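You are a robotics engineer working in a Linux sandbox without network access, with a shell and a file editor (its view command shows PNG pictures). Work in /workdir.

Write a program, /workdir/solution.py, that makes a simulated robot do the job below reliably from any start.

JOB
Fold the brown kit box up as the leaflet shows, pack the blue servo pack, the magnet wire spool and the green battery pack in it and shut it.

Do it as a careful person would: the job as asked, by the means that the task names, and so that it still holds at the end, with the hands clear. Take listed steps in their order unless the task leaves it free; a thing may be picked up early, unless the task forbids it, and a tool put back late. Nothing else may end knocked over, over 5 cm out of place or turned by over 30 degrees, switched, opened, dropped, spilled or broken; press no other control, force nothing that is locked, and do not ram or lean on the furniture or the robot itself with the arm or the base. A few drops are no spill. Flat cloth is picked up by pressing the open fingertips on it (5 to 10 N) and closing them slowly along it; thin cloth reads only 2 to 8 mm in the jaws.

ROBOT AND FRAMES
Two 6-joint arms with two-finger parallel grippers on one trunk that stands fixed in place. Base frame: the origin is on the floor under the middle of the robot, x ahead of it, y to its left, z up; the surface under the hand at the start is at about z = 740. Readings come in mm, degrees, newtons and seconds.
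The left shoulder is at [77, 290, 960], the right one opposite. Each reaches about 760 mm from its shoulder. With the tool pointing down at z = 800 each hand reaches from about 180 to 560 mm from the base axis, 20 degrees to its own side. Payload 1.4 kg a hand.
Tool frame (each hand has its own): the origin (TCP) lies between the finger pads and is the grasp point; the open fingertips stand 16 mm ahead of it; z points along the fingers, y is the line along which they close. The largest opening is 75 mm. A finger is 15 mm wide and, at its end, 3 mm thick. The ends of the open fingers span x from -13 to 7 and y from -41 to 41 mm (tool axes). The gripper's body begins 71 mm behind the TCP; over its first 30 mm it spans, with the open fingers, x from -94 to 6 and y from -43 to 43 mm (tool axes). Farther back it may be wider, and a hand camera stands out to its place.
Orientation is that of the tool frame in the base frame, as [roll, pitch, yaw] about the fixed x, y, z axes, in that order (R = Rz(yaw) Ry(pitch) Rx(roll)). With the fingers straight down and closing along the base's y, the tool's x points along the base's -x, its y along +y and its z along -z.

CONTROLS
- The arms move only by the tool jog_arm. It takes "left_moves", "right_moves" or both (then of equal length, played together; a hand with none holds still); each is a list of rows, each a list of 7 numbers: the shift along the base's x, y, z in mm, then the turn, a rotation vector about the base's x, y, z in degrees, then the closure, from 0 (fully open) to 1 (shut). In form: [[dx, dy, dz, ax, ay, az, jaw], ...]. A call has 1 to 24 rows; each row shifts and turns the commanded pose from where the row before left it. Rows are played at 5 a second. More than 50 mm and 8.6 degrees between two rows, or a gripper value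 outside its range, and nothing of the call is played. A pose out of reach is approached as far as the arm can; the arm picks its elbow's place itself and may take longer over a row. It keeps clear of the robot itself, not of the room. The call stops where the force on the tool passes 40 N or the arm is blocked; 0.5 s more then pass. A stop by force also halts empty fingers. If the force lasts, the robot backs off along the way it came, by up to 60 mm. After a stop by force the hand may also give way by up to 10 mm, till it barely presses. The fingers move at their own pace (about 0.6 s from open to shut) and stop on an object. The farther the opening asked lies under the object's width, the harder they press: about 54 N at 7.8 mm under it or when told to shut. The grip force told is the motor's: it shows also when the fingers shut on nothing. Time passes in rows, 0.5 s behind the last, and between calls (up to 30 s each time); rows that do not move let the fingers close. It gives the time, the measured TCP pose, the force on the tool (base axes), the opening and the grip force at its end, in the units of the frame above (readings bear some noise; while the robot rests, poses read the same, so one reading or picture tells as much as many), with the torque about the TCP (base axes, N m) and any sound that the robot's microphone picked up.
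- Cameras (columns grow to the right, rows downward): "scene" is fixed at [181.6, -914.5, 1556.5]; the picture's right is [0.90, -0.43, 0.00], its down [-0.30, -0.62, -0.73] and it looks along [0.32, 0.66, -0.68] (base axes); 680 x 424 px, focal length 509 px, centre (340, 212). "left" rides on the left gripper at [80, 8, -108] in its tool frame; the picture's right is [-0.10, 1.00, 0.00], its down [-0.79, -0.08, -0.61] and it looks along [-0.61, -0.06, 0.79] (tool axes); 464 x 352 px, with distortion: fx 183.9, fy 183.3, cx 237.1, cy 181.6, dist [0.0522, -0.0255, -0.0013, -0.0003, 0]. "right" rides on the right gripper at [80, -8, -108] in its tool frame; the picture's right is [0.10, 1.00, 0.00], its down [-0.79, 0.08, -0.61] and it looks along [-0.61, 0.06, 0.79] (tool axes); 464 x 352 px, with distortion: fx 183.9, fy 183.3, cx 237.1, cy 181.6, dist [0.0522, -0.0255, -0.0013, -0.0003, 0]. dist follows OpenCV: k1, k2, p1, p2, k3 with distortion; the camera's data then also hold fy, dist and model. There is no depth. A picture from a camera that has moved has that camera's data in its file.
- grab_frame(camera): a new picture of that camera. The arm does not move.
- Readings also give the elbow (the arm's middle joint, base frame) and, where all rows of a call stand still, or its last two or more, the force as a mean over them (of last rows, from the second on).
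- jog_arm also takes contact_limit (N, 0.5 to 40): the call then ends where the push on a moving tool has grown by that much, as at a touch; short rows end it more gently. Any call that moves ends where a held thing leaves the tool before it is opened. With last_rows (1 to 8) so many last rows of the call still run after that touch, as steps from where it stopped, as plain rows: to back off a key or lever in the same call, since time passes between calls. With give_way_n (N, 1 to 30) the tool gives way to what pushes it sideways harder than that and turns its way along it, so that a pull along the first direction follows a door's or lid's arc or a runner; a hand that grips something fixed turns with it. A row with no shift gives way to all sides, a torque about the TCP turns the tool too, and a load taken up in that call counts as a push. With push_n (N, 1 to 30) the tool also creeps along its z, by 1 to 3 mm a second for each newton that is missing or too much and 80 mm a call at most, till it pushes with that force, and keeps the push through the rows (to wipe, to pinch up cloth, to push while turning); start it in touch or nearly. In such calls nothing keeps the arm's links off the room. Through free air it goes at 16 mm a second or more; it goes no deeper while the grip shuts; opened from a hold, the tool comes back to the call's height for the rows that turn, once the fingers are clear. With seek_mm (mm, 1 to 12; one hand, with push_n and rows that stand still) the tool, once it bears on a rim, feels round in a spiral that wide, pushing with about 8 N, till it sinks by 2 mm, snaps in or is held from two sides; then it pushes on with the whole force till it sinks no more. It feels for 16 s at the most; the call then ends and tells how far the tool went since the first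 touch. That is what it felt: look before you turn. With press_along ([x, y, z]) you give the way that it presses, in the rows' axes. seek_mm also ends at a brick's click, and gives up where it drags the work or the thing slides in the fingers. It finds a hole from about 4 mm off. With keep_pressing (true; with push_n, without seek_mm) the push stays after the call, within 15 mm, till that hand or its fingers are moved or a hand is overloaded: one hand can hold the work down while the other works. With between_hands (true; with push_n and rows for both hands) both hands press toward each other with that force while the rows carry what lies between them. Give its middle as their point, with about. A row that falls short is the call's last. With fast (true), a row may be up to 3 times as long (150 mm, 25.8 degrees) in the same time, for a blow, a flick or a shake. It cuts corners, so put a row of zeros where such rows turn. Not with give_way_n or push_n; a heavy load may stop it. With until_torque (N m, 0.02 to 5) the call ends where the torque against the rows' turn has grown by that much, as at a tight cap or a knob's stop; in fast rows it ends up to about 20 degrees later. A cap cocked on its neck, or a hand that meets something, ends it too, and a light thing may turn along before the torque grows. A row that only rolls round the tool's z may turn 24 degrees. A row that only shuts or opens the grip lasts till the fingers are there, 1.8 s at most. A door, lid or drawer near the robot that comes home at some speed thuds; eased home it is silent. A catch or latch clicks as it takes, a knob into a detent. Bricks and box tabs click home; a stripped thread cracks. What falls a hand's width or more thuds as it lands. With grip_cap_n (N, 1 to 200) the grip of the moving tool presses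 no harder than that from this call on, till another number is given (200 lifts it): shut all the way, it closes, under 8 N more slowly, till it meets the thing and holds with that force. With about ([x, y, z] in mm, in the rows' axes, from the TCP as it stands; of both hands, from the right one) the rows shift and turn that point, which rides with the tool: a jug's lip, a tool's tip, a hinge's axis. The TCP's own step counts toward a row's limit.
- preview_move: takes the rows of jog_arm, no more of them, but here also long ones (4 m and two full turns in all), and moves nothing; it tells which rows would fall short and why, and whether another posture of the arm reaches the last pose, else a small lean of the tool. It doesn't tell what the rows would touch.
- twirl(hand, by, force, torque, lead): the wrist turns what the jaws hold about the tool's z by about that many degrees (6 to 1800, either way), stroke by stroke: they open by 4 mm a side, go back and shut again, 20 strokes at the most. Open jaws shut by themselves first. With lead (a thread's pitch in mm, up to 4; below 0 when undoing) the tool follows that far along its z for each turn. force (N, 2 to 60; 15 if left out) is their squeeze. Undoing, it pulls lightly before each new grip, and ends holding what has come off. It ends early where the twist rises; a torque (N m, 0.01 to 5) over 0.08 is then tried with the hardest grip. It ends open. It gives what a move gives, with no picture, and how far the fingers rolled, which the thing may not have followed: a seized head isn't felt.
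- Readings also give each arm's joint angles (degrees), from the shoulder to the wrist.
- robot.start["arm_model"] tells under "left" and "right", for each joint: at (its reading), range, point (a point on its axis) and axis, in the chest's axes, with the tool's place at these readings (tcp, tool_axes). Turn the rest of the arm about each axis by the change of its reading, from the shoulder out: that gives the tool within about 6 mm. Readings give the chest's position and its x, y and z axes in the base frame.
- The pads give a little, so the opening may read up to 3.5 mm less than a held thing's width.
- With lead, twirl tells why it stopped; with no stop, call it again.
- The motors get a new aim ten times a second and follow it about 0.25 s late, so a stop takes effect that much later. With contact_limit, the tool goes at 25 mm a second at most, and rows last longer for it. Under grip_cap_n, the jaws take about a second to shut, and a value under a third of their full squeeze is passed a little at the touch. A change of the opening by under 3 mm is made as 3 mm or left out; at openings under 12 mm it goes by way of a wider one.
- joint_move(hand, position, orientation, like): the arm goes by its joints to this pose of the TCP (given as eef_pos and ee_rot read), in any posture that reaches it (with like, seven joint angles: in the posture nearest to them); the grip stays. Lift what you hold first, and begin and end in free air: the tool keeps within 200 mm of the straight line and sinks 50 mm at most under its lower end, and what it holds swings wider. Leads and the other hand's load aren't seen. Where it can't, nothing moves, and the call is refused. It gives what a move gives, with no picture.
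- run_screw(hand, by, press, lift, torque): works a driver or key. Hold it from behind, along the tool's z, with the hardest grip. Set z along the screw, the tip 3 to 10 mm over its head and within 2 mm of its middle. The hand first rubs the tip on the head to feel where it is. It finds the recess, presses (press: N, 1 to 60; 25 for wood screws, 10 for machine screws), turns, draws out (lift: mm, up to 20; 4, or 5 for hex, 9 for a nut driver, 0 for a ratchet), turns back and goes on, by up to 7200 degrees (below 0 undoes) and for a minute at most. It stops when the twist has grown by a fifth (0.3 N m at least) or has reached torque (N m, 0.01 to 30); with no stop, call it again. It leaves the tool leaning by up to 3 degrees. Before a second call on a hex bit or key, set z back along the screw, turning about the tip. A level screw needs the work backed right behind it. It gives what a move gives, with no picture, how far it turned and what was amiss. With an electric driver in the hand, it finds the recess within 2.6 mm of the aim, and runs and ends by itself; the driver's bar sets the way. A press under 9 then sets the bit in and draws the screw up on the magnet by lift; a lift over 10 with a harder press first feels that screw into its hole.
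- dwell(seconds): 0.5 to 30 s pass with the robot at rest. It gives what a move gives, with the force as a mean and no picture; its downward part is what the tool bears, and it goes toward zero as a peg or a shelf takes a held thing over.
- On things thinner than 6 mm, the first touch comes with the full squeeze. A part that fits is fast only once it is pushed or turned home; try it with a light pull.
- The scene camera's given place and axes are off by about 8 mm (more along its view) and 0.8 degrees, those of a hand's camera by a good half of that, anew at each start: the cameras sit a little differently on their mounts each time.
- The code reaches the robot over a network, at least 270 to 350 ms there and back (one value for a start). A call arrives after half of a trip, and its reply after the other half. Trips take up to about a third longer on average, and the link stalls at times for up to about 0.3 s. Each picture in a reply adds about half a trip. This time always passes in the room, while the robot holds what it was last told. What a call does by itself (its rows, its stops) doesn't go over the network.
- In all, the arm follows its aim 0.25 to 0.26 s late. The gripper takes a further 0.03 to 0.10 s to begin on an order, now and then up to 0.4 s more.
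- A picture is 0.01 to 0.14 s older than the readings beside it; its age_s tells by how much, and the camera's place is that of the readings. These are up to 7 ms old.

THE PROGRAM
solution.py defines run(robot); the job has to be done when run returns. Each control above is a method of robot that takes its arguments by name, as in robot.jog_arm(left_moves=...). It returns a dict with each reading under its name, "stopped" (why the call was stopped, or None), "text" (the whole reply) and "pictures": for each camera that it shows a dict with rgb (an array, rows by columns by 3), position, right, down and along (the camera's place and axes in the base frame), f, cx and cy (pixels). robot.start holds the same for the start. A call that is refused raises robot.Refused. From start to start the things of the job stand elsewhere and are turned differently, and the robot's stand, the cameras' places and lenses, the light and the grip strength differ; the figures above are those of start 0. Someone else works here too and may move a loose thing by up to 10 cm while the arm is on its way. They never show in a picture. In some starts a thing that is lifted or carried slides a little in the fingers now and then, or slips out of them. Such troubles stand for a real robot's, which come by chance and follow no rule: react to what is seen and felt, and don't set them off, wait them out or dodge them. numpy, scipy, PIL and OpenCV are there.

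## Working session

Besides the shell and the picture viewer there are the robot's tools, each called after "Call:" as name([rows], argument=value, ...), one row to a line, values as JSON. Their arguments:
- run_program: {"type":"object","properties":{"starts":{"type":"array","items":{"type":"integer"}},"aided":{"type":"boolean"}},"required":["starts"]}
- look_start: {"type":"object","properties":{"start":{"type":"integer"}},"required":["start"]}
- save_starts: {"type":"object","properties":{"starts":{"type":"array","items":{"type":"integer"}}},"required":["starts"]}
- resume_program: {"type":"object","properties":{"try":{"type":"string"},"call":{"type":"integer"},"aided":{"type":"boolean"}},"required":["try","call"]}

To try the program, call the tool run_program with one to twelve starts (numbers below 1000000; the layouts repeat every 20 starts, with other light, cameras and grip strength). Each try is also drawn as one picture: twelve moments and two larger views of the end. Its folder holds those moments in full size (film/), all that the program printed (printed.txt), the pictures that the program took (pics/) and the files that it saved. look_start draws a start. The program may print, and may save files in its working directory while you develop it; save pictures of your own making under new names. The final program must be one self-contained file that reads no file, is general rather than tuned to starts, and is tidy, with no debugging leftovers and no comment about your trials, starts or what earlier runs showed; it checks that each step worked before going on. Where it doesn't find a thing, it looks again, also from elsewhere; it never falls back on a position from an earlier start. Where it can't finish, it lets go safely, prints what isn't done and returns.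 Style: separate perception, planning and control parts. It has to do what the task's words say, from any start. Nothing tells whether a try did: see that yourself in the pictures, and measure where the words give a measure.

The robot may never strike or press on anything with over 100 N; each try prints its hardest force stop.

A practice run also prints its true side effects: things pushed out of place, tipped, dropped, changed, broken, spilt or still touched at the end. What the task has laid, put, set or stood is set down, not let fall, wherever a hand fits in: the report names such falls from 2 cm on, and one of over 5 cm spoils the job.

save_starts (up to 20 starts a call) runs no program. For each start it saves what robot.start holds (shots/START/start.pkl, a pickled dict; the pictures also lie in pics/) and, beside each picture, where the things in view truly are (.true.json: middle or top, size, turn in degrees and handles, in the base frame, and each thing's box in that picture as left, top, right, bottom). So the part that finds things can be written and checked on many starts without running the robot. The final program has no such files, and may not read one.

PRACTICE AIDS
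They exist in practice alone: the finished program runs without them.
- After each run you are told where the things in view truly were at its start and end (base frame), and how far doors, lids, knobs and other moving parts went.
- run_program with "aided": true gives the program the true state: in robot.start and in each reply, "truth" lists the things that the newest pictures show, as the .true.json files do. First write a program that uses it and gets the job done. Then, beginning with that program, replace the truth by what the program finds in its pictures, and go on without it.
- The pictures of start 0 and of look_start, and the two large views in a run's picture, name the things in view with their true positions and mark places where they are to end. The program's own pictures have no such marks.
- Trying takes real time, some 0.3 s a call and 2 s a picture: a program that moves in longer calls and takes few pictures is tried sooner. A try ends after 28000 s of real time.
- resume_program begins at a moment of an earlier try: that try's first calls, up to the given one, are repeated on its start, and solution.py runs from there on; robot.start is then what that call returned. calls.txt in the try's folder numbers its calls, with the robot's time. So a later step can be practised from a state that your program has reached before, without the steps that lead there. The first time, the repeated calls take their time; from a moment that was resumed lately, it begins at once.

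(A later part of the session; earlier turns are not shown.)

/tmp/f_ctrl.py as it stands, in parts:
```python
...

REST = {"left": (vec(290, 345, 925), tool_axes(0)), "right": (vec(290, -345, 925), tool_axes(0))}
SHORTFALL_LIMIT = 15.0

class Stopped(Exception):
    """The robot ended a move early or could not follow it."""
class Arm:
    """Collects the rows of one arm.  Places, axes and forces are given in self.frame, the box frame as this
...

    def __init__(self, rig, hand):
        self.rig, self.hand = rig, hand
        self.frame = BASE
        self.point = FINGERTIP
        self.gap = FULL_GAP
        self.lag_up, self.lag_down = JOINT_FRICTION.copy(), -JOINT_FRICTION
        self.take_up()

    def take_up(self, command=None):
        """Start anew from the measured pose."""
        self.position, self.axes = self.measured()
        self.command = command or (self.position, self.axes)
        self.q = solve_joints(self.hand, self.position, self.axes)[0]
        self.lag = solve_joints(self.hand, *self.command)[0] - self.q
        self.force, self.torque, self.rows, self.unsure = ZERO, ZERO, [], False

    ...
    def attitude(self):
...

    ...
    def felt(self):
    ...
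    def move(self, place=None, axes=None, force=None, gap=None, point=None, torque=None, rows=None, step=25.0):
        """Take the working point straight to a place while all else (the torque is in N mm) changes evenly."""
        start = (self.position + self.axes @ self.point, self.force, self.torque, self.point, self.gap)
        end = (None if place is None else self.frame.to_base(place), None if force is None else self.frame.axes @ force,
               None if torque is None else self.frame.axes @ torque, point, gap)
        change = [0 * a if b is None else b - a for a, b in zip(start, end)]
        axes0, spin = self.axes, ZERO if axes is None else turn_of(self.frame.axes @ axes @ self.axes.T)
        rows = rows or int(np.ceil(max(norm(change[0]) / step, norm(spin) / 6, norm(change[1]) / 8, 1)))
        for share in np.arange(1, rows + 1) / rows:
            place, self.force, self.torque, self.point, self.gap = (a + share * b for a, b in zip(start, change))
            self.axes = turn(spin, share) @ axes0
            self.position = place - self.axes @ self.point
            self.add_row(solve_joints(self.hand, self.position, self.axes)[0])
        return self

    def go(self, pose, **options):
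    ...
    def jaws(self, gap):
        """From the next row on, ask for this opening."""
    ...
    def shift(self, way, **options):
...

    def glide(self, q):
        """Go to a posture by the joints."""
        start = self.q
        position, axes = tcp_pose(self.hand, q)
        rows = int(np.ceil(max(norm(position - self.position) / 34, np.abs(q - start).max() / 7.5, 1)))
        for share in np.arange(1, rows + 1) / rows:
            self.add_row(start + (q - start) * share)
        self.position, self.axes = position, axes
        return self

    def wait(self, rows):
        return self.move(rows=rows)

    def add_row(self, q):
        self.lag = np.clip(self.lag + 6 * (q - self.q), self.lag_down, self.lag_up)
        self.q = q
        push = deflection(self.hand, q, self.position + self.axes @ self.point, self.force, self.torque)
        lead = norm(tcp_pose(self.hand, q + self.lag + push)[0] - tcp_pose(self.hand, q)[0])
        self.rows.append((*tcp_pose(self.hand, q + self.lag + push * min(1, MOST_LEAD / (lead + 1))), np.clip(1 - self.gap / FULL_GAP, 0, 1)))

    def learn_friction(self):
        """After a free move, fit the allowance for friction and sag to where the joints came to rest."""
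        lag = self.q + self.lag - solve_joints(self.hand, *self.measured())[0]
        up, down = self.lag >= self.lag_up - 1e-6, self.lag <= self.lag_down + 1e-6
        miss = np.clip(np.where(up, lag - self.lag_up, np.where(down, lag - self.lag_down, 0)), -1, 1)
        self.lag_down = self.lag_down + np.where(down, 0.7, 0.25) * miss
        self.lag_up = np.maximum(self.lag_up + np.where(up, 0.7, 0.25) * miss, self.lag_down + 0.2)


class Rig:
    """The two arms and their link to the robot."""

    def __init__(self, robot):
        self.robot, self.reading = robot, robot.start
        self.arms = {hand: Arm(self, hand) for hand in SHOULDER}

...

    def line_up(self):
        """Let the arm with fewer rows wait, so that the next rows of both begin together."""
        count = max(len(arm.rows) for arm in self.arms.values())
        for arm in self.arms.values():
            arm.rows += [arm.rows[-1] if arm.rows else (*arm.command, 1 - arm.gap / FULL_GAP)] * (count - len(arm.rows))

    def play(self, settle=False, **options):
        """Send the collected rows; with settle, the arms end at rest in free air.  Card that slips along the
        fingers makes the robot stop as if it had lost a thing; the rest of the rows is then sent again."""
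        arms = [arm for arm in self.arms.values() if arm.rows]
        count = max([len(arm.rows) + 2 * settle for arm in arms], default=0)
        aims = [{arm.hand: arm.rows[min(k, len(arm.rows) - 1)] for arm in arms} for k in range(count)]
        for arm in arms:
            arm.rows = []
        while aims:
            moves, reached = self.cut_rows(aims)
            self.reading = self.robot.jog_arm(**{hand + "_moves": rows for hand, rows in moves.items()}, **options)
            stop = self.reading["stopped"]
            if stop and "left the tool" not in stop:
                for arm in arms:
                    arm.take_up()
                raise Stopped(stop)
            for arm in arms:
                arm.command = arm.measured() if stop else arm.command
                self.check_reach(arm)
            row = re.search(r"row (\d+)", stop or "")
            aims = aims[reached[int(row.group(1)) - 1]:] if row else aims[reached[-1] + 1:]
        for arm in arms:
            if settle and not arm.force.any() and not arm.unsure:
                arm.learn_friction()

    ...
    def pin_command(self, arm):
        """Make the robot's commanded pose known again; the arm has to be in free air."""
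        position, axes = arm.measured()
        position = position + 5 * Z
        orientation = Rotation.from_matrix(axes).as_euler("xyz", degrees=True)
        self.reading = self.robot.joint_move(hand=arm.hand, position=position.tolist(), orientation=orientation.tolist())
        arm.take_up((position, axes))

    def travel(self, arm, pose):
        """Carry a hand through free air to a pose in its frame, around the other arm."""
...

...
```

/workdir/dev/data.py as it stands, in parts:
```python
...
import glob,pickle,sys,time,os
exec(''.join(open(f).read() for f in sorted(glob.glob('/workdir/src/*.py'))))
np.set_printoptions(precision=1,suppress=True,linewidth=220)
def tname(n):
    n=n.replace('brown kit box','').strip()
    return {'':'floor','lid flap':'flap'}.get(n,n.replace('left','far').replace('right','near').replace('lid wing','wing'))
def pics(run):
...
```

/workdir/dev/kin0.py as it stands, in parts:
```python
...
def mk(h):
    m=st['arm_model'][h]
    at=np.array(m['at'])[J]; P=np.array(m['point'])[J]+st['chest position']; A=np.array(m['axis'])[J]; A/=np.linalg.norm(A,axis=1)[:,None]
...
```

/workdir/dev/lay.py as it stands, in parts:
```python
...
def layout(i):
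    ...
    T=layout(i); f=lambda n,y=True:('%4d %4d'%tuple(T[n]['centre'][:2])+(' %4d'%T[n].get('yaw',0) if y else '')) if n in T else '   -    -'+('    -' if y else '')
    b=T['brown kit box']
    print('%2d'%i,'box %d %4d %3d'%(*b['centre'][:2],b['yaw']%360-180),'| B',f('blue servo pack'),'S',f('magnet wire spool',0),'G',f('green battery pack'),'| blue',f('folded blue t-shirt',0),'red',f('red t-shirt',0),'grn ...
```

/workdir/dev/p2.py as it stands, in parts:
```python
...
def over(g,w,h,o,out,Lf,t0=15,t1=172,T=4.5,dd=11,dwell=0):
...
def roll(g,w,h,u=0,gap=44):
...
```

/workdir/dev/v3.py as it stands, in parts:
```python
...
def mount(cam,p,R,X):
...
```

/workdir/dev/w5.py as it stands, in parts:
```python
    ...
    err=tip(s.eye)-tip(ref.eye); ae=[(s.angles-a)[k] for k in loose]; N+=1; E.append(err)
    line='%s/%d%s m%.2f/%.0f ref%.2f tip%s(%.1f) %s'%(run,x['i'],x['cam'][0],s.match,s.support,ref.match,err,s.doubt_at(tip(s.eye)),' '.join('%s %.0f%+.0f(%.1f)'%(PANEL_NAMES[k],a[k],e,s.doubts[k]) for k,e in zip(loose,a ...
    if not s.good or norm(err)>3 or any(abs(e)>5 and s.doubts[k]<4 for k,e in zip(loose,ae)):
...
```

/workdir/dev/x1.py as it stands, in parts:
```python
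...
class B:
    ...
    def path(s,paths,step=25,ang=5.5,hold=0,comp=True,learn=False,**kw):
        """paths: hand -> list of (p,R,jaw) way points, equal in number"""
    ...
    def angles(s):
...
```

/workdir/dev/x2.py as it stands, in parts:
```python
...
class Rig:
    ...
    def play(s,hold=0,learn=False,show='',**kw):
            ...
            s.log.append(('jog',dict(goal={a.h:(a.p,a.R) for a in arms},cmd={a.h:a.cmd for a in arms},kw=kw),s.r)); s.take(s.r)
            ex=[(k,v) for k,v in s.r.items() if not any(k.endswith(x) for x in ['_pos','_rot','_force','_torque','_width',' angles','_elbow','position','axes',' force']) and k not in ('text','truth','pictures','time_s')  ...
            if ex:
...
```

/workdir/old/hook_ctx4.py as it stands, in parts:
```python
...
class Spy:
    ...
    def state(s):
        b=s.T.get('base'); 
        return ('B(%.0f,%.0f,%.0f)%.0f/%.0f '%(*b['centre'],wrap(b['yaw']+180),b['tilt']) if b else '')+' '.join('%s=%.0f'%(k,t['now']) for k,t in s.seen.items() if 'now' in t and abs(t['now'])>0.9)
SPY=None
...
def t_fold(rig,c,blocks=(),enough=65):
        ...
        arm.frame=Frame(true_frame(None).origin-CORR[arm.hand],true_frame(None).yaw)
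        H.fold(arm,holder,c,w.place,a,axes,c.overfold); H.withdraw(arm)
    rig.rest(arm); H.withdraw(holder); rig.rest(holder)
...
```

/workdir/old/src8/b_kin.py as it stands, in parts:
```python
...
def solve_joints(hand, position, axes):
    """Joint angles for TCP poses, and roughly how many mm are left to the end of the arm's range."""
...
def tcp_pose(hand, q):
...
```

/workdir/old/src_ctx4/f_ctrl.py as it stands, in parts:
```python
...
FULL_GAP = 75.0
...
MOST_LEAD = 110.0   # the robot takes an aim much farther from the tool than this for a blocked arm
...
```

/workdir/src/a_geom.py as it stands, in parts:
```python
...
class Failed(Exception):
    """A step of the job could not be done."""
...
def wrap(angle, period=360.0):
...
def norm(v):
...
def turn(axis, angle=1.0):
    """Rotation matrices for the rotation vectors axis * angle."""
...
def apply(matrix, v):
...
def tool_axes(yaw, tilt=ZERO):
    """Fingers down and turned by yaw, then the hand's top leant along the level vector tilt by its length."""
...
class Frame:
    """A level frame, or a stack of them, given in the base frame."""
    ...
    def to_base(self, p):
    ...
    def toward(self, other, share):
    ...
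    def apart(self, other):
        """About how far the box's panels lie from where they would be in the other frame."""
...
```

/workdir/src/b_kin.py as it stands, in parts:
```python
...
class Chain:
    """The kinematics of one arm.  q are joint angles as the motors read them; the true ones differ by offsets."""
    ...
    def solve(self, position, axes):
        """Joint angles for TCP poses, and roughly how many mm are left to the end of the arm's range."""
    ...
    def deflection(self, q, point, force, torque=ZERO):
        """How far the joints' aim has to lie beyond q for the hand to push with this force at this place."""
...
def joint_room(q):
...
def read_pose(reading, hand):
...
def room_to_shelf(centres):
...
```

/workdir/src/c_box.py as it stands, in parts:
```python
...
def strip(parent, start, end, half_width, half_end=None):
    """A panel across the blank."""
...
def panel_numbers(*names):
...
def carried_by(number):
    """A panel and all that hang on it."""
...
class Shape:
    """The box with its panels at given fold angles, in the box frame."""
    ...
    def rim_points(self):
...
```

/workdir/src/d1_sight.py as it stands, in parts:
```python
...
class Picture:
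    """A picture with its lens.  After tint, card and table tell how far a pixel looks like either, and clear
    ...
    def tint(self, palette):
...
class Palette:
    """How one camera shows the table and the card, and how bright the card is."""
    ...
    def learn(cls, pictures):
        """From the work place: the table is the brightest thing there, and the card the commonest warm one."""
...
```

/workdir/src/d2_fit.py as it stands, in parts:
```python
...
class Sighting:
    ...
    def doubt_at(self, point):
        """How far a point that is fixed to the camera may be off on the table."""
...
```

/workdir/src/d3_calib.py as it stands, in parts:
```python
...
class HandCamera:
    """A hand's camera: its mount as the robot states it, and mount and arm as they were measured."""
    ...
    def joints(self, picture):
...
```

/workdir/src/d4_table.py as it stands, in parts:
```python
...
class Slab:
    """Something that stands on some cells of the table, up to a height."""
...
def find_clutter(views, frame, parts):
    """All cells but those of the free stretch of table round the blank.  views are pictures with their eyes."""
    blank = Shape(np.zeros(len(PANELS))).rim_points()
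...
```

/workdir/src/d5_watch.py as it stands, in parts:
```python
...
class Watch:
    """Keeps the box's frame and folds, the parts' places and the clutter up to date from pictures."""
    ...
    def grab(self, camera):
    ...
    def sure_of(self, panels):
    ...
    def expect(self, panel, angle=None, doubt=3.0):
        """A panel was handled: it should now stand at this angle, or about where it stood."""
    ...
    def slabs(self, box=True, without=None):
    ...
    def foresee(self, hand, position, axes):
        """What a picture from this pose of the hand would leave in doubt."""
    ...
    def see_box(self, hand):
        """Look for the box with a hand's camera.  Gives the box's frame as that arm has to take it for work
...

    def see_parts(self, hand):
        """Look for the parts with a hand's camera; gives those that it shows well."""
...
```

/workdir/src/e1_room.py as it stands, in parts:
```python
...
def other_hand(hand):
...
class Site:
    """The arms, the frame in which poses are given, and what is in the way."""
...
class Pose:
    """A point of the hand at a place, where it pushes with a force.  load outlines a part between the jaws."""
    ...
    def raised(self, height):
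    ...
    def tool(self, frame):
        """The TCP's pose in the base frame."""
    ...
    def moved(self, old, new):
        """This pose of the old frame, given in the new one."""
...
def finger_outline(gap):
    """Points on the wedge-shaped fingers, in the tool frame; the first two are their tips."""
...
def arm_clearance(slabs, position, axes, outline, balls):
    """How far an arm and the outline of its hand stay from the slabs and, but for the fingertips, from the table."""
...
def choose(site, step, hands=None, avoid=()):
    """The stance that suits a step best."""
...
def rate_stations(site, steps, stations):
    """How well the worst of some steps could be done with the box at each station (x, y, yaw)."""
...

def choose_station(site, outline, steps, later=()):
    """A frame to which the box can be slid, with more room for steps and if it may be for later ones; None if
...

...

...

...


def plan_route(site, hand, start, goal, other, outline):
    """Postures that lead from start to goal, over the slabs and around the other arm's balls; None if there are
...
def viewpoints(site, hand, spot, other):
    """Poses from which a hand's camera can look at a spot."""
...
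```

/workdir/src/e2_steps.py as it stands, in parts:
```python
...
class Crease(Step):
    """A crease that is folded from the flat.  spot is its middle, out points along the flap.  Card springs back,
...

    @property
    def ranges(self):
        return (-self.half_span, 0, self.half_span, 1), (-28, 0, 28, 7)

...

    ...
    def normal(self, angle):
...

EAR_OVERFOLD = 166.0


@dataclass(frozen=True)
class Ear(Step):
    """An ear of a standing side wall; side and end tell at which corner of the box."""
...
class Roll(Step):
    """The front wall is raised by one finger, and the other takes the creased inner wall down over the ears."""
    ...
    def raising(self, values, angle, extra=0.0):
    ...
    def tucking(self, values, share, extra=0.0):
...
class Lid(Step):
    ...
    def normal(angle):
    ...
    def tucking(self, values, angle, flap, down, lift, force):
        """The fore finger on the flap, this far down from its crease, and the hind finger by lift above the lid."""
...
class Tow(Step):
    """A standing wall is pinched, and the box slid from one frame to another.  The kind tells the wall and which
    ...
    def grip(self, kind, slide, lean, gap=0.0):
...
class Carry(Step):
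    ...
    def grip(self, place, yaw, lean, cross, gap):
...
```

```bash
cd /workdir; python - <<'E'
s=open('/tmp/f_ctrl.py').read()
s=s.replace('''REST = {"left": (vec(290, 345, 925), tool_axes(0)), "right": (vec(290, -345, 925), tool_axes(0))}
''','')
a=s.index('    def __init__(self, rig, hand):'); b=s.index('    @property\n    def tip')
s=s[:a]+'''    def __init__(self, rig, chain):
        self.rig, self.chain, self.hand, self.nominal = rig, chain, chain.hand, Chain(chain.hand)
        self.frame, self.point, self.gap = BASE, FINGERTIP, FULL_GAP
        self.load = NOTHING
        self.lag_up, self.lag_down = JOINT_FRICTION.copy(), -JOINT_FRICTION
        self.take_up()
        self.unsure = True

    def take_up(self, command=None):
        """Start anew from the measured pose.  The command is the robot's commanded pose, in its own reckoning."""
        self.q = self.read_joints()
        self.position, self.axes = self.chain.tcp(self.q)
        self.command = command or read_pose(self.rig.reading, self.hand)
        self.lag = self.nominal.joints(*self.command) - self.q
        self.force, self.torque, self.rows, self.unsure = ZERO, ZERO, [], False

    def read_joints(self):
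        return self.nominal.joints(*read_pose(self.rig.reading, self.hand))

    def measured(self):
        return self.chain.tcp(self.read_joints())

    @property
    def balls(self):
        return self.chain.balls(self.q)

'''+s[b:]
s=s.replace("self.add_row(solve_joints(self.hand, self.position, self.axes)[0])","self.add_row(self.chain.joints(self.position, self.axes))")
a=s.index('    def glide(self, q):'); b=s.index('    def wait(')
s=s[:a]+'''    def glide(self, route):
        """Pass through postures at an even pace."""
        route = np.vstack([self.q, route])
        steps = np.maximum(norm(np.diff(self.chain.tcp(route)[0], axis=0)) / 32, np.abs(np.diff(route, axis=0)).max(-1) / 7.5)
        way = np.r_[0, np.cumsum(steps + 1e-6)]
        for along in np.linspace(0, way[-1], int(way[-1]) + 2)[1:]:
            self.add_row(vec(*[np.interp(along, way, joint) for joint in route.T]))
        self.position, self.axes = self.chain.tcp(self.q)
        return self

'''+s[b:]
s=s.replace('''        push = deflection(self.hand, q, self.position + self.axes @ self.point, self.force, self.torque)
        lead = norm(tcp_pose(self.hand, q + self.lag + push)[0] - tcp_pose(self.hand, q)[0])
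        self.rows.append((*tcp_pose(self.hand, q + self.lag + push * min(1, MOST_LEAD / (lead + 1))), np.clip(1 - self.gap / FULL_GAP, 0, 1)))''','''        push = self.chain.deflection(q, self.position + self.axes @ self.point, self.force, self.torque)
        lead = norm(self.chain.tcp(q + self.lag + push)[0] - self.chain.tcp(q)[0])
        aim = self.nominal.tcp(q + self.lag + push * min(1, MOST_LEAD / (lead + 1)))
        self.rows.append((*aim, np.clip(1 - self.gap / FULL_GAP, 0, 1)))''')
s=s.replace("self.q + self.lag - solve_joints(self.hand, *self.measured())[0]","self.q + self.lag - self.read_joints()")
s=s.replace('''    def __init__(self, robot):
        self.robot, self.reading = robot, robot.start
        self.arms = {hand: Arm(self, hand) for hand in SHOULDER}''','''    def __init__(self, robot, chains):
        self.robot, self.reading = robot, robot.start
        self.arms = {hand: Arm(self, chain) for hand, chain in chains.items()}
        self.clicked = False''')
a=s.index('    def line_up'); b=s.index('    def play(')
s=s[:a]+s[b:]
s=s.replace('''            if stop and "left the tool" not in stop:''','''            self.clicked |= "click" in str(self.reading.get("heard"))
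            if stop and ("left the tool" not in stop or any(len(arm.load) for arm in arms)):''')
s=s.replace("arm.command = arm.measured() if stop else arm.command","arm.command = read_pose(self.reading, arm.hand) if stop else arm.command")
s=s.replace('''        position, axes = arm.measured()
        position = position + 5 * Z''','''        position, axes = read_pose(self.reading, arm.hand)
        position = position + 5 * Z''')
s=s[:s.index('    def travel(')]+'''    def travel(self, arm, pose, slabs):
        """Carry a hand through free air to a pose in its frame, over the slabs and around the other arm."""
        if arm.unsure:
            self.pin_command(arm)
        goal, reach = arm.chain.solve(*pose.tool(arm.frame))
        site = Site({arm.hand: arm.chain}, arm.frame, slabs)
        outline = np.vstack([finger_outline(max(pose.gap, arm.width * bool(len(arm.load)))), arm.load])
        route = plan_route(site, arm.hand, arm.q, goal, self[other_hand(arm.hand)].balls, outline)
        if reach < LEAST_ROOM - 10 or route is None:
            raise Stopped("the %s hand finds no way to its place" % arm.hand)
        arm.point, arm.gap = pose.point, pose.gap
        arm.glide(route)
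        self.play(settle=True)
'''
open('/workdir/src/f1_ctrl.py','w').write(s)

g=open('/tmp/g_job.py').read()
paths=g[g.index('def lifting_path'):g.index('class Hands:')]
paths=paths.replace("count = max(np.argmax((lean > 45) | (angle - lean > steep)), 1)","count = max(np.argmax((lean > 45) | (angle - lean > steep) | (angle > c.overfold)), 1)")
s=open('/workdir/src/e2_steps.py').read()
s=s.replace('\nEAR_OVERFOLD = 166.0\n','\n'+paths+'def sprung_back(angle):\n    """Where a crease comes to rest after it was bent to an angle."""\n    return 0.6 * (angle - 13)\n\n\nEAR_OVERFOLD = 166.0\n')
open('/workdir/src/e2_steps.py','w').write(s)
E
cat > src/f2_hands.py <<'E'


# =====================================================================================================
# Control: strokes on the card and on the parts.  Each begins and ends with the hand in the air above them.
# =====================================================================================================

PRESS = 20.0
NO_CAP = 200


class Hands:
    def __init__(self, rig):
        self.rig = rig

    def press_down(self, arm, pose):
        arm.go(pose.raised(22)).move(pose.place, step=10).move(force=pose.push)
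        self.rig.play()

    def withdraw(self, arm):
        arm.move(force=ZERO, torque=ZERO).shift(max(HOVER - arm.goal[2], 10) * Z)
        self.rig.play()

    def pinch_up(self, arm, c, values, start, bend):
        """One stroke on a flap that stands at the angle start; with bend it is pushed right over.  One fingertip
        is planted inside the crease, and the other finger lifts the flap's edge as the jaws close and the hand
        leans.  Gives the angle that the flap should have reached."""
        def at(lean, gap, force=None):
            return c.pose(*values, inside, lean, gap, force)

        rig, flat, push = self.rig, start < 8, -PRESS * Z - 3 * c.out
        reach = max(c.length * cos(start), 0) + CARD * sin(start)
        inside = 10 if flat else min(FULL_GAP - 8 - reach, c.length, c.widest)
        lifting = lifting_path(c, inside, start, 55 if bend else 70)
        angle, lean, gap = (path[0] for path in lifting)
        wide = min(inside + reach + 10, FULL_GAP)
        landing = at(-2 * flat, wide)
        arm.go(landing.raised(max(arm.goal[2], 20))).go(landing.raised(15)).go(landing, step=7).wait(1)
        arm.move(force=push, torque=5 * flat * wide * c.along)
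        arm.jaws(gap - 6).move(point=at(0, gap).point, rows=4)
        rig.play(grip_cap_n=16)
        slope = np.degrees(np.arcsin(arm.attitude[2, 1])) * np.sign(arm.attitude[:, 1] @ c.out)
        arm.move(torque=-330 * c.along, rows=1)
        for angle, lean, gap in in_rows(lifting):
            arm.go(at(lean + slope * (1 - lean / 60), gap, push), gap=max(gap - 12, 0), rows=1)
        arm.wait(1)
        rig.play(grip_cap_n=c.light_grip)
        if bend:
            for angle, lean, gap in in_rows(bending_path(c, inside, angle, lean)):
                arm.go(at(lean + slope * (1 - lean / 60), gap, push), gap=min(gap - 2, arm.gap), rows=1)
            arm.wait(8)
            rig.play(grip_cap_n=c.firm_grip)
        gap = min(inside + max(c.length * cos(sprung_back(angle)), 0) + 12, FULL_GAP)
        arm.go(at(lean * 0.8, max(arm.width + 7, gap - 15), -9 * Z), torque=ZERO, rows=3)
        arm.go(at(6, gap).raised(8), rows=5).go(at(0, gap).raised(HOVER))
        rig.play(settle=True, grip_cap_n=NO_CAP)
        return angle

    def tow(self, arm, tow, values):
        rig, frame = self.rig, arm.frame
        goal = Frame(tow.goal.origin + (frame.origin - tow.start.origin) * Z, tow.goal.yaw)
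        arm.go(tow.grip(*values, 36).raised(HOVER)).go(tow.grip(*values, 36), step=14).jaws(0).wait(5)
        rig.play(grip_cap_n=22)
        for share in np.linspace(0, 1, int(frame.apart(goal) / 10) + 3)[1:]:
            arm.frame = frame.toward(goal, share)
            arm.go(tow.grip(*values), rows=1)
        arm.wait(3).jaws(30).wait(3).shift((HOVER - arm.goal[2]) * Z)
        rig.play(settle=True)
        return goal

    def fold_ear(self, arm, ear, values, wall, start):
        """Take an ear between the fingers, turn it far past square, and bring it back."""
        def at(angle, wall=86.0, gap=0.0):
            return ear.pose(*values, angle, wall, gap)

        rig = self.rig
        head_start = max(float(values[1]), start)
        fork = 22 + 0.45 * (head_start - start)
        above = at(start, 88, fork)
        above.place = at(start, wall).place + ear.side * 2 * X
        arm.go(above.raised(60)).go(above, step=14)
        arm.go(at((start + head_start) / 2, 86, fork / 3), rows=2).go(at(head_start), rows=2).wait(2)
        rig.play(grip_cap_n=25)
        for angle in np.linspace(head_start, EAR_OVERFOLD, int((EAR_OVERFOLD - head_start) / 7.5) + 2)[1:]:
            arm.go(at(angle), rows=1)
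        arm.wait(4)
        for angle in np.linspace(EAR_OVERFOLD, 92, 10)[1:]:
            arm.go(at(angle), rows=1)
        rig.play()
        arm.go(at(90, 85, 26), rows=2).go(at(90, 87, 26).raised(HOVER))
        rig.play(settle=True, grip_cap_n=NO_CAP)

    def roll_over(self, arm, roll, values, start):
        """Raise the front wall, take the inner wall down over the ears, and squeeze its tabs into their slots."""
        rig, first, beside = self.rig, roll.raising(values, start), roll.beside(values, start)
        arm.go(beside.raised(max(beside.place[2], 25))).move(first.place + 10 * Y, step=8).go(first, force=-4 * Y - 2 * Z, rows=3)
        rig.play(grip_cap_n=NO_CAP)
        extra, angle = 0.0, start
        for aim in (45, 62, 74):
            for angle in np.linspace(angle, aim, int(abs(aim - angle) / 6) + 2)[1:]:
                arm.go(roll.raising(values, angle, extra), rows=1)
            rig.play()
            extra += np.clip(0.15 * (arm.goal - arm.tip) @ roll.crease.normal(angle), -1.5, 1.5)
        for share, rows in ((1, 4), (1.5, 3), (2, 3), (2.5, 3), (3, 3), (3.5, 3), (4, 3), (5, 3), (5.3, 2), (5.6, 2), (6, 2)):
            arm.go(roll.tucking(values, share, extra * (share < 4)), rows=rows)
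            rig.play()
        arm.move(gap=0, rows=2)
        rig.play()
        arm.go(roll.tucking(values, 5), gap=0, point=arm.point, rows=3)
        rig.play()
        arm.move(force=ZERO, rows=2).move(gap=24, rows=3).shift((HOVER - arm.goal[2]) * Z)
        rig.play(settle=True)
E
cat > src/g_job.py <<'E'


# =====================================================================================================
# The job
# =====================================================================================================

SIDES = [Crease("far side", vec(84, 0, 0), X, 49.5, 45, 155, 76, 8, 26), Crease("near side", vec(-84, 0, 0), -X, 49.5, 45, 155, 76, 8, 26)]
WINGS = [Crease("far wing", vec(79.5, -208, 0), X, 41.5, 18, 172, 84), Crease("near wing", vec(-79.5, -208, 0), -X, 41.5, 18, 172, 84)]
FLAP = Crease("flap", vec(0, -262.7, 0), -Y, 40, 35, 100, 38)
TOP = Crease("wall top", vec(0, 123.7, 0), Y, 52.3, 12, 155, 70, 6, 14, 38)
EARS = [Ear("far front ear", 1, 1), Ear("near front ear", -1, 1), Ear("far back ear", 1, -1), Ear("near back ear", -1, -1)]
ROLL = Roll()
SURVEY = [((400, 190, 140), -60, (-8, 8)), ((470, 90, 125), 10, (-22, 10)), ((350, 110, 130), -115, (5, -12))]


class Job:
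    def __init__(self, robot):
        self.watch = Watch(robot)
        self.rig = Rig(robot, self.watch.chains)
        self.hands = Hands(self.rig)
        self.resting, self.holding = set(), set()

    # ----- getting about -----

    def site(self, box=False):
        return Site(self.watch.chains, self.watch.frame, self.watch.slabs(box))

    def travel(self, arm, pose):
        self.resting.discard(arm)
        self.rig.travel(arm, pose, self.watch.slabs())

    def rest(self, *arms):
        for arm in arms:
            if arm in self.holding:
                self.holding.remove(arm)
                self.hands.withdraw(arm)
            if arm not in self.resting:
                position, axes = REST[arm.hand]
                self.travel(arm, Pose(position - TABLE_Z * Z, axes, ZERO, FULL_GAP).moved(BASE, arm.frame))
                self.resting.add(arm)

    def take(self, hand):
        """An arm to work with; the other one makes way unless it is holding the box."""
        arm, other = self.rig[hand], self.rig[other_hand(hand)]
        if other not in self.holding:
            self.rest(other)
        arm.frame = self.watch.frame
        return arm

    # ----- looking -----

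    def survey(self):
        watch, start = self.watch, self.rig.robot.start["pictures"]
        for attempt in range(3):
            self.rest(*self.rig.arms.values())
            scene, pictures = [Picture(start["scene"]), watch.grab("scene")], {}
            for hand, side in (("left", vec(1, 1, 1)), ("right", vec(1, -1, 1))):
                arm = self.take(hand)
                arm.frame = BASE
                pictures[hand] = [Picture(start[hand])] * (attempt == 0) + [watch.grab(hand)]
                for place, yaw, tilt in SURVEY:
                    place = (place + attempt * vec(-25, -20, 25)) * side
                    self.travel(arm, Pose(place, tool_axes(side[1] * yaw, vec(*tilt, 0) * side), ZERO, FULL_GAP))
                    pictures[hand].append(watch.grab(hand))
            found = watch.survey(scene, pictures)
            for arm in self.rig.arms.values():
                arm.take_up(arm.command)
            if found:
                return
        raise Failed("the blank was not found")

    def glance(self, arm, panels=()):
        frame = self.watch.see_box(arm.hand)
        arm.frame = frame or arm.frame
        return frame is not None and self.watch.sure_of(panels)

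    def inspect(self, arm, panels=()):
        """Look at the box and these folds from the places that promise to tell the most."""
        watch, numbers = self.watch, panel_numbers(*panels)
        spot = Shape(watch.angles).rim_points()[np.isin(RIMS.panel, numbers or [0])].mean(0)
        arm.frame, frame = watch.frame, watch.frame

        def doubt(pose):
            seen = watch.foresee(arm.hand, *pose.tool(frame))
            way = np.abs(arm.chain.joints(*pose.tool(frame)) - arm.q).max()
            return seen.doubts[numbers].sum() + seen.doubt_at(spot) + way / 60

        poses = viewpoints(self.site(box=True), arm.hand, spot, self.rig[other_hand(arm.hand)].balls)
        found = False
        for pose in sorted(poses, key=doubt)[:4]:
            self.travel(arm, pose.moved(frame, arm.frame))
            found |= self.glance(arm)
            if found and watch.sure_of(panels):
                break
        if not found:
            raise Failed("the box was lost from view")

    def look(self, arm, panels=()):
        if not self.glance(arm, panels):
            self.inspect(arm, panels)

    def approach(self, step, hover=None, panels=(), hands=None, avoid=(), box=False):
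        """Plan a step and bring a hand above it; plan anew if the box turns out to lie elsewhere."""
        for _ in range(4):
            planned = self.watch.frame
            stance = choose(self.site(box), step, hands, avoid)
            if stance.room < LEAST_ROOM:
                raise Stopped("there is no room for the hand")
            arm, pose = self.take(stance.hand), hover(stance.values) if hover else step.poses(*stance.values)[0]
            self.travel(arm, pose)
            if not self.glance(arm, panels):
                self.inspect(arm, panels)
                self.travel(arm, pose)
                self.glance(arm)
            if planned.apart(self.watch.frame) < 25:
                return arm, stance.values
        raise Failed("the box doesn't stay in its place")

    # ----- placing and holding the box -----

    def make_room(self, steps, later=()):
        """Slide the box by one of its standing walls to where these steps can be done."""
        watch = self.watch
        walls = [wall for wall in Tow.WALLS if watch.angle(wall) > 65]
        for _ in range(4 if walls else 0):
            goal = choose_station(self.site(), Shape(watch.angles).rim_points()[RIMS.crease == 0][::3], steps, later)
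            if goal is None:
                return
            self.rest(*self.holding)
            for share in (1, 0.5, 0.25):
                tow = Tow(tuple((wall, flip) for wall in walls for flip in (0, 180)), watch.frame, watch.frame.toward(goal, share))
                if choose(self.site(), tow).room > 0:
                    break
            arm, values = self.approach(tow)
            if tow.start.apart(watch.frame) < 25:
                watch.drift, watch.frame = 10, self.hands.tow(arm, tow, values)
                watch.expect(values[0][0], doubt=3 * (watch.doubts[PANEL_NAMES.index(values[0][0])] > 0))
                self.look(arm)

    def hold(self, hold, steps, hand):
        """Press the box down with the other hand, clear of where this one has to work."""
        balls = np.vstack([choose(self.site(), step, [hand]).balls for step in steps])
        arm, values = self.approach(hold, hands=[other_hand(hand)], avoid=balls, box=True)
        self.holding.add(arm)
        self.hands.press_down(arm, hold.poses(*values)[1])

    # ----- folding -----

    def stands_at(self, c):
        return self.watch.angle(c.panel) + 0.88 * self.watch.angle("inner wall") * (c is TOP)

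    def crease(self, c, later=()):
        watch, arm = self.watch, None
        for _ in range(8):
            if self.stands_at(c) >= c.enough:
                return
            self.make_room([c], later)
            keep = arm and choose(self.site(), c, [arm.hand]).room > FAIR_ROOM
            arm, values = self.approach(c, hands=[arm.hand] if keep else None)
            start = max(self.stands_at(c), 0)
            reached = self.hands.pinch_up(arm, c, values, start, c.overfold > 120 and start > (46 if c is TOP else 36))
            watch.drift = 8
            watch.expect(c.panel, max(sprung_back(reached) - 10, start) * (0.8 if c is TOP else 1), 22)
            for number in carried_by(PANEL_NAMES.index(c.panel))[1:]:
                watch.expect(PANEL_NAMES[number], doubt=9 if c is TOP else 3)
            self.look(arm, [c.panel])
        raise Failed("the %s is not folded" % c.panel)

    def fold_sides(self):
        first, second = sorted(SIDES, key=lambda c: -choose(self.site(), c).room)
        self.crease(first)
        self.crease(second, EARS)
E
cat > dev/hook.py <<'E'
"""development wrapper: builds the program from src/, logs, and compares with the truth"""
import sys,glob,pickle,time,traceback
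exec(''.join(open(f).read() for f in sorted(glob.glob('/workdir/src/*.py'))))
np.set_printoptions(precision=1,suppress=True,linewidth=220)
def tname(n):
    n=n.replace('brown kit box','').strip()
    return {'':'floor','lid flap':'flap'}.get(n,n.replace('left','far').replace('right','near').replace('lid wing','wing'))
SHORT=dict(zip(PANEL_NAMES,'floor fw wt iw bw lid flap fs ffe fbe fwg ns nfe nbe nwg'.split()))
class Spy:
    def __init__(s,robot):
        s.robot=robot; s.start=robot.start; s.Refused=robot.Refused; s.T={}; s.log=[]; s.n=0; s.time=0; s.take('start',{},robot.start)
    def take(s,k,kw,r):
        s.seen={tname(t['name']):t for t in r.get('truth',[])}; s.T.update(s.seen); s.log.append((k,kw,r)); s.time=r.get('time_s',s.time)
        ex=[(a,v) for a,v in r.items() if not any(a.endswith(x) for x in ['_pos','_rot','_force','_torque','_width',' angles','_elbow','position','axes',' force']) and a not in ('text','truth','pictures','time_s','arm_model') and v is not None and 'joints allow' not in a and 'so far' not in a and 'left the tool' not in str(v)]
        if ex and k in('jog_arm','joint_move','dwell'): P('NOTE',str(ex)[:200])
        return r
    def __getattr__(s,k):
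        def f(**kw):
            s.n+=1; return s.take(k,kw,getattr(s.robot,k)(**kw))
        return f
    def frame(s):
        b=s.T.get('floor'); return b and Frame(vec(*b['centre'][:2],740),wrap(b['yaw']+180))
SPY=JOB=None; VERBOSE=set(); STACK=[]; BASEN=0
def P(*a): print('%d/%.0f'%(SPY.n+BASEN,SPY.time) if SPY else '',*a)
def F(f): return '(%.0f,%.0f,%.0f)'%(*f.origin[:2],f.yaw)
def truth(names=None): return ' '.join('%s=%.0f'%(SHORT[n],t['now']) for n,t in SPY.seen.items() if 'now' in t and abs(t['now'])>1.5 and (names is None or n in names))
def patch_(cls,name,after=None,before=None):
    f=getattr(cls,name) if cls else globals()[name]
    def g(*a,**k):
        ctx=before(*a,**k) if before else None; STACK.append(name); t=time.process_time()
        try: r=f(*a,**k)
        finally: STACK.pop()
        if after: after(r,ctx,time.process_time()-t,*a,**k)
        return r
    setattr(cls,name,g) if cls else globals().__setitem__(name,g)
def _see(r,d0,t,w,hand):
    s=LAST[0]; tf=SPY.frame(); tr=lambda n:SPY.seen.get(n,{}).get('now')
    folds=' '.join('%s %.0f%s(%.0f)'%(SHORT[n],w.angles[k],'' if tr(n) is None else '/%.0f'%tr(n),w.doubts[k]) for k,n in enumerate(PANEL_NAMES) if d0[k]>KNOWN or (tr(n) is not None and abs(tr(n)-w.angles[k])>7))
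    P(' see',hand[0],'m%.2f/%.0f'%(s.match,s.support),'NONE' if r is None else F(w.frame)+' z%+.0f'%(r.origin[2]-740),'T'+F(tf) if tf else '',folds)
LAST=[None]
patch_(BoxFit,'solve',lambda r,*a,**k:LAST.__setitem__(0,r if LAST[0] is None or r.match>=LAST[0].match else LAST[0]))
patch_(Watch,'see_box',_see,lambda w,h:(LAST.__setitem__(0,None),w.doubts.copy())[1])
patch_(Watch,'survey',lambda r,c,t,w,*a:P('survey',r,F(w.frame),'T'+F(SPY.frame()) if SPY.frame() else '',[(p.name[:4],F(f)) for p,f in w.places.items()],[c.offsets for c in w.chains.values()],'%.0fs'%t))
patch_(Watch,'see_parts',lambda r,c,t,w,h:P(' parts',h[0],[(p.name[:4],F(f),SPY.T.get(p.name,{}).get('centre')) for p,f in r.items()]))
patch_(None,'choose_station',lambda r,c,t,site,o,steps,later=():r and P('station',F(site.frame),'->',F(r),'%.0f>%.0f'%tuple(rate_stations(site,steps,vec(*[(*f.origin[:2],f.yaw) for f in (site.frame,r)]))),'%.0fs'%t))
CH=[None]
patch_(None,'choose',lambda r,*a,**k:CH.__setitem__(0,r))
def _stroke(name):
    def before(h,arm,*a):
        st=CH[0]; P(name.upper(),getattr(a[0],'panel','') if a else '',arm.hand[0],' '.join('%.0f'%v if np.ndim(v)==0 and not isinstance(v,tuple) else str(v) for v in st.values) if st else '','room %.0f'%st.room if st else '',*['%.0f'%x for x in a[2:] if isinstance(x,(float,bool,np.bool_,int))])
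    patch_(Hands,name,None,before)
for n in vars(Hands).copy():
    if n not in('withdraw',) and n[0]!='_': _stroke(n)
def _play(r,arms,t,rig,*a,**k):
    if VERBOSE&set(STACK) and 'travel' not in STACK:
        for x in arms: P('    %s g%s e%s F%s w%.0f/%.0f'%(x.hand[0],x.goal.round(0),(x.tip-x.goal).round(0),x.felt.round(0),x.width,x.gap),truth(WATCHED))
WATCHED=None
patch_(Rig,'play',_play,lambda rig,*a,**k:[x for x in rig.arms.values() if x.rows]); patch_(Rig,'travel')
def snapshot(tag):
    w,rig=JOB.watch,JOB.rig; rb=w.robot; w.robot=rig.robot=None
    import copy
    st=dict(n=SPY.n+BASEN,T=SPY.T,cams={h:(c.chain.offsets,c.mount.place,c.mount.axes,c.stated.place,c.stated.axes) for h,c in w.cameras.items()},pal={h:vars(p) for h,p in w.palettes.items()},
        frame=vars(w.frame),drift=w.drift,angles=w.angles.copy(),doubts=w.doubts.copy(),clutter=w.clutter[0].distance<0,places={p.name:vars(f) for p,f in w.places.items()},
        arms={h:dict(lag_up=a.lag_up,lag_down=a.lag_down,command=a.command,gap=a.gap,rest=a in JOB.resting) for h,a in rig.arms.items()},reading={k:v for k,v in rig.reading.items() if k!='pictures'},
        latest={h:{k:v for k,v in vars(p).items() if k!='eye'} for h,p in w.latest.items()})
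    w.robot=rig.robot=rb; pickle.dump(st,open('snap_%s.pkl'%tag,'wb')); P('== snapshot',tag)
def restore(robot,path):
    global BASEN
    st=pickle.load(open(path,'rb')); BASEN=st['n']; SPY.T={**st['T'],**SPY.T}
    HandCamera.__init__=lambda s,hand,start:(setattr(s,'hand',hand),setattr(s,'chain',Chain(hand,st['cams'][hand][0])),setattr(s,'mount',Eye(*st['cams'][hand][1:3])),setattr(s,'stated',Eye(*st['cams'][hand][3:])))[0]
    robot.start={**st['reading'],**robot.start}; job=Job(robot); w=job.watch
    w.palettes={h:Palette(**p) for h,p in st['pal'].items()}; w.frame=Frame(**st['frame']); w.drift,w.angles,w.doubts=st['drift'],st['angles'],st['doubts']; w.clutter=[Slab(st['clutter'],CLUTTER_HEIGHT)]
    w.places={p:Frame(**st['places'][p.name]) for p in PARTS if p.name in st['places']}
    for h,d in st['latest'].items(): w.latest[h]=p=Picture.__new__(Picture); vars(p).update(d)
    for h,d in st['arms'].items():
        a=job.rig[h]; a.take_up(d['command']); a.lag_up,a.lag_down,a.gap=d['lag_up'],d['lag_down'],d['gap']; a.frame=w.frame
        if d['rest']: job.resting.add(a)
    return job
def wrapped(f,snap=None):
    def run(robot):
        global SPY,JOB
        sys.stdout=open('out.txt','w',buffering=1); SPY=Spy(robot)
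        try: JOB=restore(SPY,snap(robot) if callable(snap) else snap) if snap else Job(SPY); f(JOB)
        except (Stopped,Failed) as e: P('ABORT',repr(e)[:300])
        except Exception: P('CRASH',traceback.format_exc()[-1500:])
        finally:
            P('end',truth(),'cpu %.0f'%time.process_time()); pickle.dump(SPY.log,open('log.pkl','wb'))
    return run
E
cat > solution.py <<'E'
exec(open('/workdir/dev/hook.py').read())
def main(job):
    global WATCHED
    VERBOSE.update(['pinch_up','tow']); WATCHED=['far side','near side']
    job.survey(); snapshot('survey')
    job.fold_sides(); snapshot('sides')
run=wrapped(main)
E
cat > dev/dry.py <<'E'
"""dry run of solution.py on an ideal fake robot with a crude renderer: catches exceptions, and shows the plans"""
import sys,pickle,os,numpy as np
sys.path.insert(0,'/workdir/dev')
from lay import layout
G={}; exec(open('/workdir/solution.py').read(),G); globals().update({k:v for k,v in G.items() if k[0]!='_'})
class Fake:
    class Refused(Exception): pass
    def __init__(s,i):
        s.start=pickle.load(open(f'/workdir/shots/{i}/start.pkl','rb')); s.r={k:v for k,v in s.start.items() if k not in('arm_model','pictures')}; s.r['stopped']=None; s.r['time_s']=0
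    def jog_arm(s,left_moves=None,right_moves=None,**kw):
        for h,m in (('left',left_moves),('right',right_moves)):
            for row in m or []:
                assert np.isfinite(row).all() and norm(row[:3])<=50 and norm(row[3:6])<=8.6 and 0<=row[6]<=1
                p,a=read_pose(s.r,h); s.r[h+'_eef_pos']=list(p+row[:3]); s.r[h+'_ee_rot']=list(Rotation.from_matrix(turn(row[3:6])@a).as_euler('xyz',degrees=True)); s.r[h+'_gripper_width']=max(75*(1-row[6]),WIDTH[0])
        s.r['time_s']+=.2*len(left_moves or right_moves)+.9
        return dict(s.r)
    def joint_move(s,hand,position,orientation): s.r[hand+'_eef_pos']=position; s.r[hand+'_ee_rot']=orientation; return dict(s.r)
    def grab_frame(s,camera): s.r['time_s']+=.6; return dict(pictures={camera:s.start['pictures'][camera]})
    def dwell(s,seconds): return dict(s.r)
WIDTH=[0]
def fake_survey(w,scene,pictures):
    T=layout(I); b=T['brown kit box']; w.frame=Frame(vec(*b['centre'][:2],740),wrap(b['yaw']+180))
    w.places={p:Frame(vec(*T[p.name]['centre'][:2],740),T[p.name].get('yaw',0)) for p in PARTS}
    rx,ry=RED[I]; x,y=CELLS[...,0],CELLS[...,1]
    w.clutter=[Slab((x<rx-155)|(np.hypot(x-rx,y-ry)<100)|(np.hypot(x-rx-258,y-ry-13)<105)|((y<ry-657)&(x>rx-62)),CLUTTER_HEIGHT)]
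    for h in HANDS: w.latest[h]=pictures[h][0].tint(Palette.learn(pictures[h]))
    return True
def fake_see(w,hand):
    for k in np.flatnonzero(w.doubts>KNOWN): w.angles[k]+=FIX.get(PANEL_NAMES[k],0)*(w.angles[k]>20)
    w.doubts=np.minimum(w.doubts,2); w.drift=2; return w.frame
FIX={'far side':3,'near side':3,'far wing':3,'near wing':3,'wall top':10}
RED={0:(295,352),1:(295,301),2:(345,402),3:(295,352),4:(295,301),5:(345,352),6:(345,301),7:(295,301),8:(295,402),9:(395,401),10:(395,302),11:(345,402),12:(295,402),13:(395,402),14:(295,452),15:(345,352),16:(345,452),17:(345,402),18:(295,251),19:(345,452)}
Watch.survey=fake_survey; Watch.see_box=fake_see; Watch.see_parts=lambda w,h:dict(w.places)
os.makedirs('/tmp/dry',exist_ok=True); so=sys.stdout
for I in eval(sys.argv[1]) if sys.argv[1:] else [15]:
    os.makedirs('/tmp/dry/%d'%I,exist_ok=True); os.chdir('/tmp/dry/%d'%I); G['run'](Fake(I)); sys.stdout=so
    L=open('out.txt').read().splitlines(); print(I,' | '.join(l.split(' ',1)[1] for l in L if any(k in l for k in('station','ABORT','end ')) or (' room ' in l and float(l.split(' room ')[1].split()[0])<8))+'  t='+L[-1].split()[0])
    if any('CRASH' in l for l in L): print('\n'.join(L[-14:]))
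E
sed -n '/^def layout/,/return T/p' dev/lay.py >/dev/null; time python dev/dry.py "[15,9]"; head -30 /tmp/dry/9/out.txt | cut -c1-150
```

```text
15 end  cpu 3  t=57/162
9 ABORT Stopped('there is no room for the hand') | end  cpu 4  t=22/45
22/45 == snapshot survey
22/45 ABORT Stopped('there is no room for the hand')
22/45 end  cpu 4
real	0m3.967s
user	0m3.840s
sys	0m0.129s
```

```bash
cd /workdir; cp solution.py /tmp/sol1.py; cat > solution.py <<'E'
exec(open('/workdir/dev/hook.py').read())
def why(site,step,st):
    for pose in step.poses(*st.values):
        chain,(position,axes)=site.chains[st.hand],pose.tool(site.frame); q,reach=chain.solve(position,axes); aim=q+chain.deflection(q,site.frame.to_base(pose.place),apply(site.frame.axes,pose.push)); balls=chain.balls(np.stack([aim,q]))
        P('   q',q.round(0),'reach %.0f aimj %.0f'%(reach+10,joint_room(aim)),'shelf',room_to_shelf(balls).round(0),'lead %.0f'%norm(chain.tcp(aim)[0]-position),'clear %.0f'%arm_clearance(site.slabs,position,axes,finger_outline(pose.gap),balls[1]))
def main(job):
    job.survey(); s=job.site(); S=[choose(s,c) for c in (*SIDES,TOP,FLAP,*WINGS)]
    P('station',F(s.frame),' '.join('%s%.0f'%(t.hand[0],t.room) for t in S))
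    if max(S[0].room,S[1].room)<8: why(s,SIDES[0],S[0]); why(s,SIDES[1],S[1])
run=wrapped(main)
E
python dev/dry.py "range(20)" | cut -c1-70; grep -h ' q ' /tmp/dry/{9,10}/out.txt
```

```text
0 station (306,16,-14) r23 r-7 l24 r-6 r6 r-25 | end  cpu 2  t=22/46
1 station (305,-3,-23) r24 l10 l24 r6 l-14 l-56 | end  cpu 3  t=22/46
2 station (353,72,30) l24 l24 l19 r24 l4 l11 | end  cpu 5  t=22/45
3 station (342,32,-25) r23 r24 l24 r11 r2 r-25 | end  cpu 6  t=22/45
4 station (281,-13,3) l19 l-25 l12 r24 r10 r-23 | end  cpu 7  t=22/46
5 station (342,29,-8) r17 l3 l24 r14 r22 r-28 | end  cpu 9  t=22/45
6 station (327,-20,3) l18 r-27 l19 r24 r16 r7 | end  cpu 10  t=22/45
7 station (335,-9,5) l19 l9 l21 r24 r15 r24 | end  cpu 11  t=22/45
8 station (340,105,4) l19 l13 l15 r24 r16 r22 | end  cpu 13  t=22/45
9 station (501,121,-14) r-29 l-52 l21 r14 r7 r20 | end  cpu 14  t=22/4
10 station (447,5,-6) r-1 r5 l21 r24 r12 r8 | end  cpu 15  t=22/46
11 station (336,100,2) l19 l-12 l11 r24 r18 r14 | end  cpu 17  t=22/46
12 station (298,78,35) l24 l24 l7 r24 l12 l18 | end  cpu 18  t=22/46
13 station (409,86,-2) l10 l12 l24 r24 r14 r10 | end  cpu 19  t=22/45
14 station (295,120,27) l24 l13 l13 r24 l15 l23 | end  cpu 21  t=22/45
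15 station (370,62,1) l16 l23 l-0 r24 r15 r21 | end  cpu 22  t=22/45
16 station (397,133,1) l14 l20 l24 r22 r11 r7 | end  cpu 23  t=22/45
17 station (336,55,4) l19 l-9 l24 r-21 r16 r22 | end  cpu 24  t=22/45
18 station (295,-95,19) l22 r-2 r22 r24 r15 r24 | end  cpu 26  t=22/46
19 station (361,141,19) l21 l24 l22 r24 l6 l19 | end  cpu 27  t=22/45
22/45    q [ 28.  80.  14.  78.  -9. 132.] reach -28 aimj -29 shelf [95. 95.] lead 38 clear 49
22/45    q [ 28.  87.  14.  71.  -9. 132.] reach -21 aimj -23 shelf [49. 78.] lead 218 clear -1
22/45    q [ 37.  59.  81.   3.  21. 130.] reach -13 aimj -12 shelf [114. 139.] lead 246 clear 6
22/45    q [ 41.  58.  91. -10.  28. 129.] reach -12 aimj -16 shelf [127. 141.] lead 142 clear -0
22/45    q [-16.  30. 105.  45.   9. -92.] reach 61 aimj 51 shelf [177. 177.] lead 0 clear 84
22/45    q [-16.  39. 109.  32.   9. -92.] reach 61 aimj 46 shelf [159. 175.] lead 63 clear 14
22/45    q [-16.  91.  14. 115.  10. -91.] reach -43 aimj -16 shelf [65. 77.] lead 96 clear 7
22/45    q [-16.  94.  14. 119.  10. -91.] reach -52 aimj -48 shelf [62. 71.] lead 73 clear 5
22/46    q [ 27.  78.  14.  80. -13. -56.] reach -1 aimj 15 shelf [101. 101.] lead 11 clear 77
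22/46    q [ 27.  85.  14.  73. -13. -56.] reach 10 aimj 23 shelf [60. 84.] lead 131 clear 15
22/46    q [ 36.  47. 101. -10.  13. -58.] reach 130 aimj 123 shelf [144. 163.] lead 193 clear 7
22/46    q [ 41.  47. 112. -25.  19. -58.] reach 130 aimj 119 shelf [119. 141.] lead 103 clear 5
22/46    q [ 40.  22. 115.  22. -19. -41.] reach 130 aimj 120 shelf [112. 112.] lead 0 clear 57
22/46    q [ 40.  32. 119.   7. -19. -41.] reach 121 aimj 105 shelf [ 80. 110.] lead 86 clear 14
22/46    q [ 28.  62.  69.  66. -45. -53.] reach 53 aimj 69 shelf [124. 135.] lead 83 clear 6
22/46    q [ 25.  82.  35.  91. -47. -59.] reach 5 aimj 9 shelf [84. 93.] lead 57 clear 4
```

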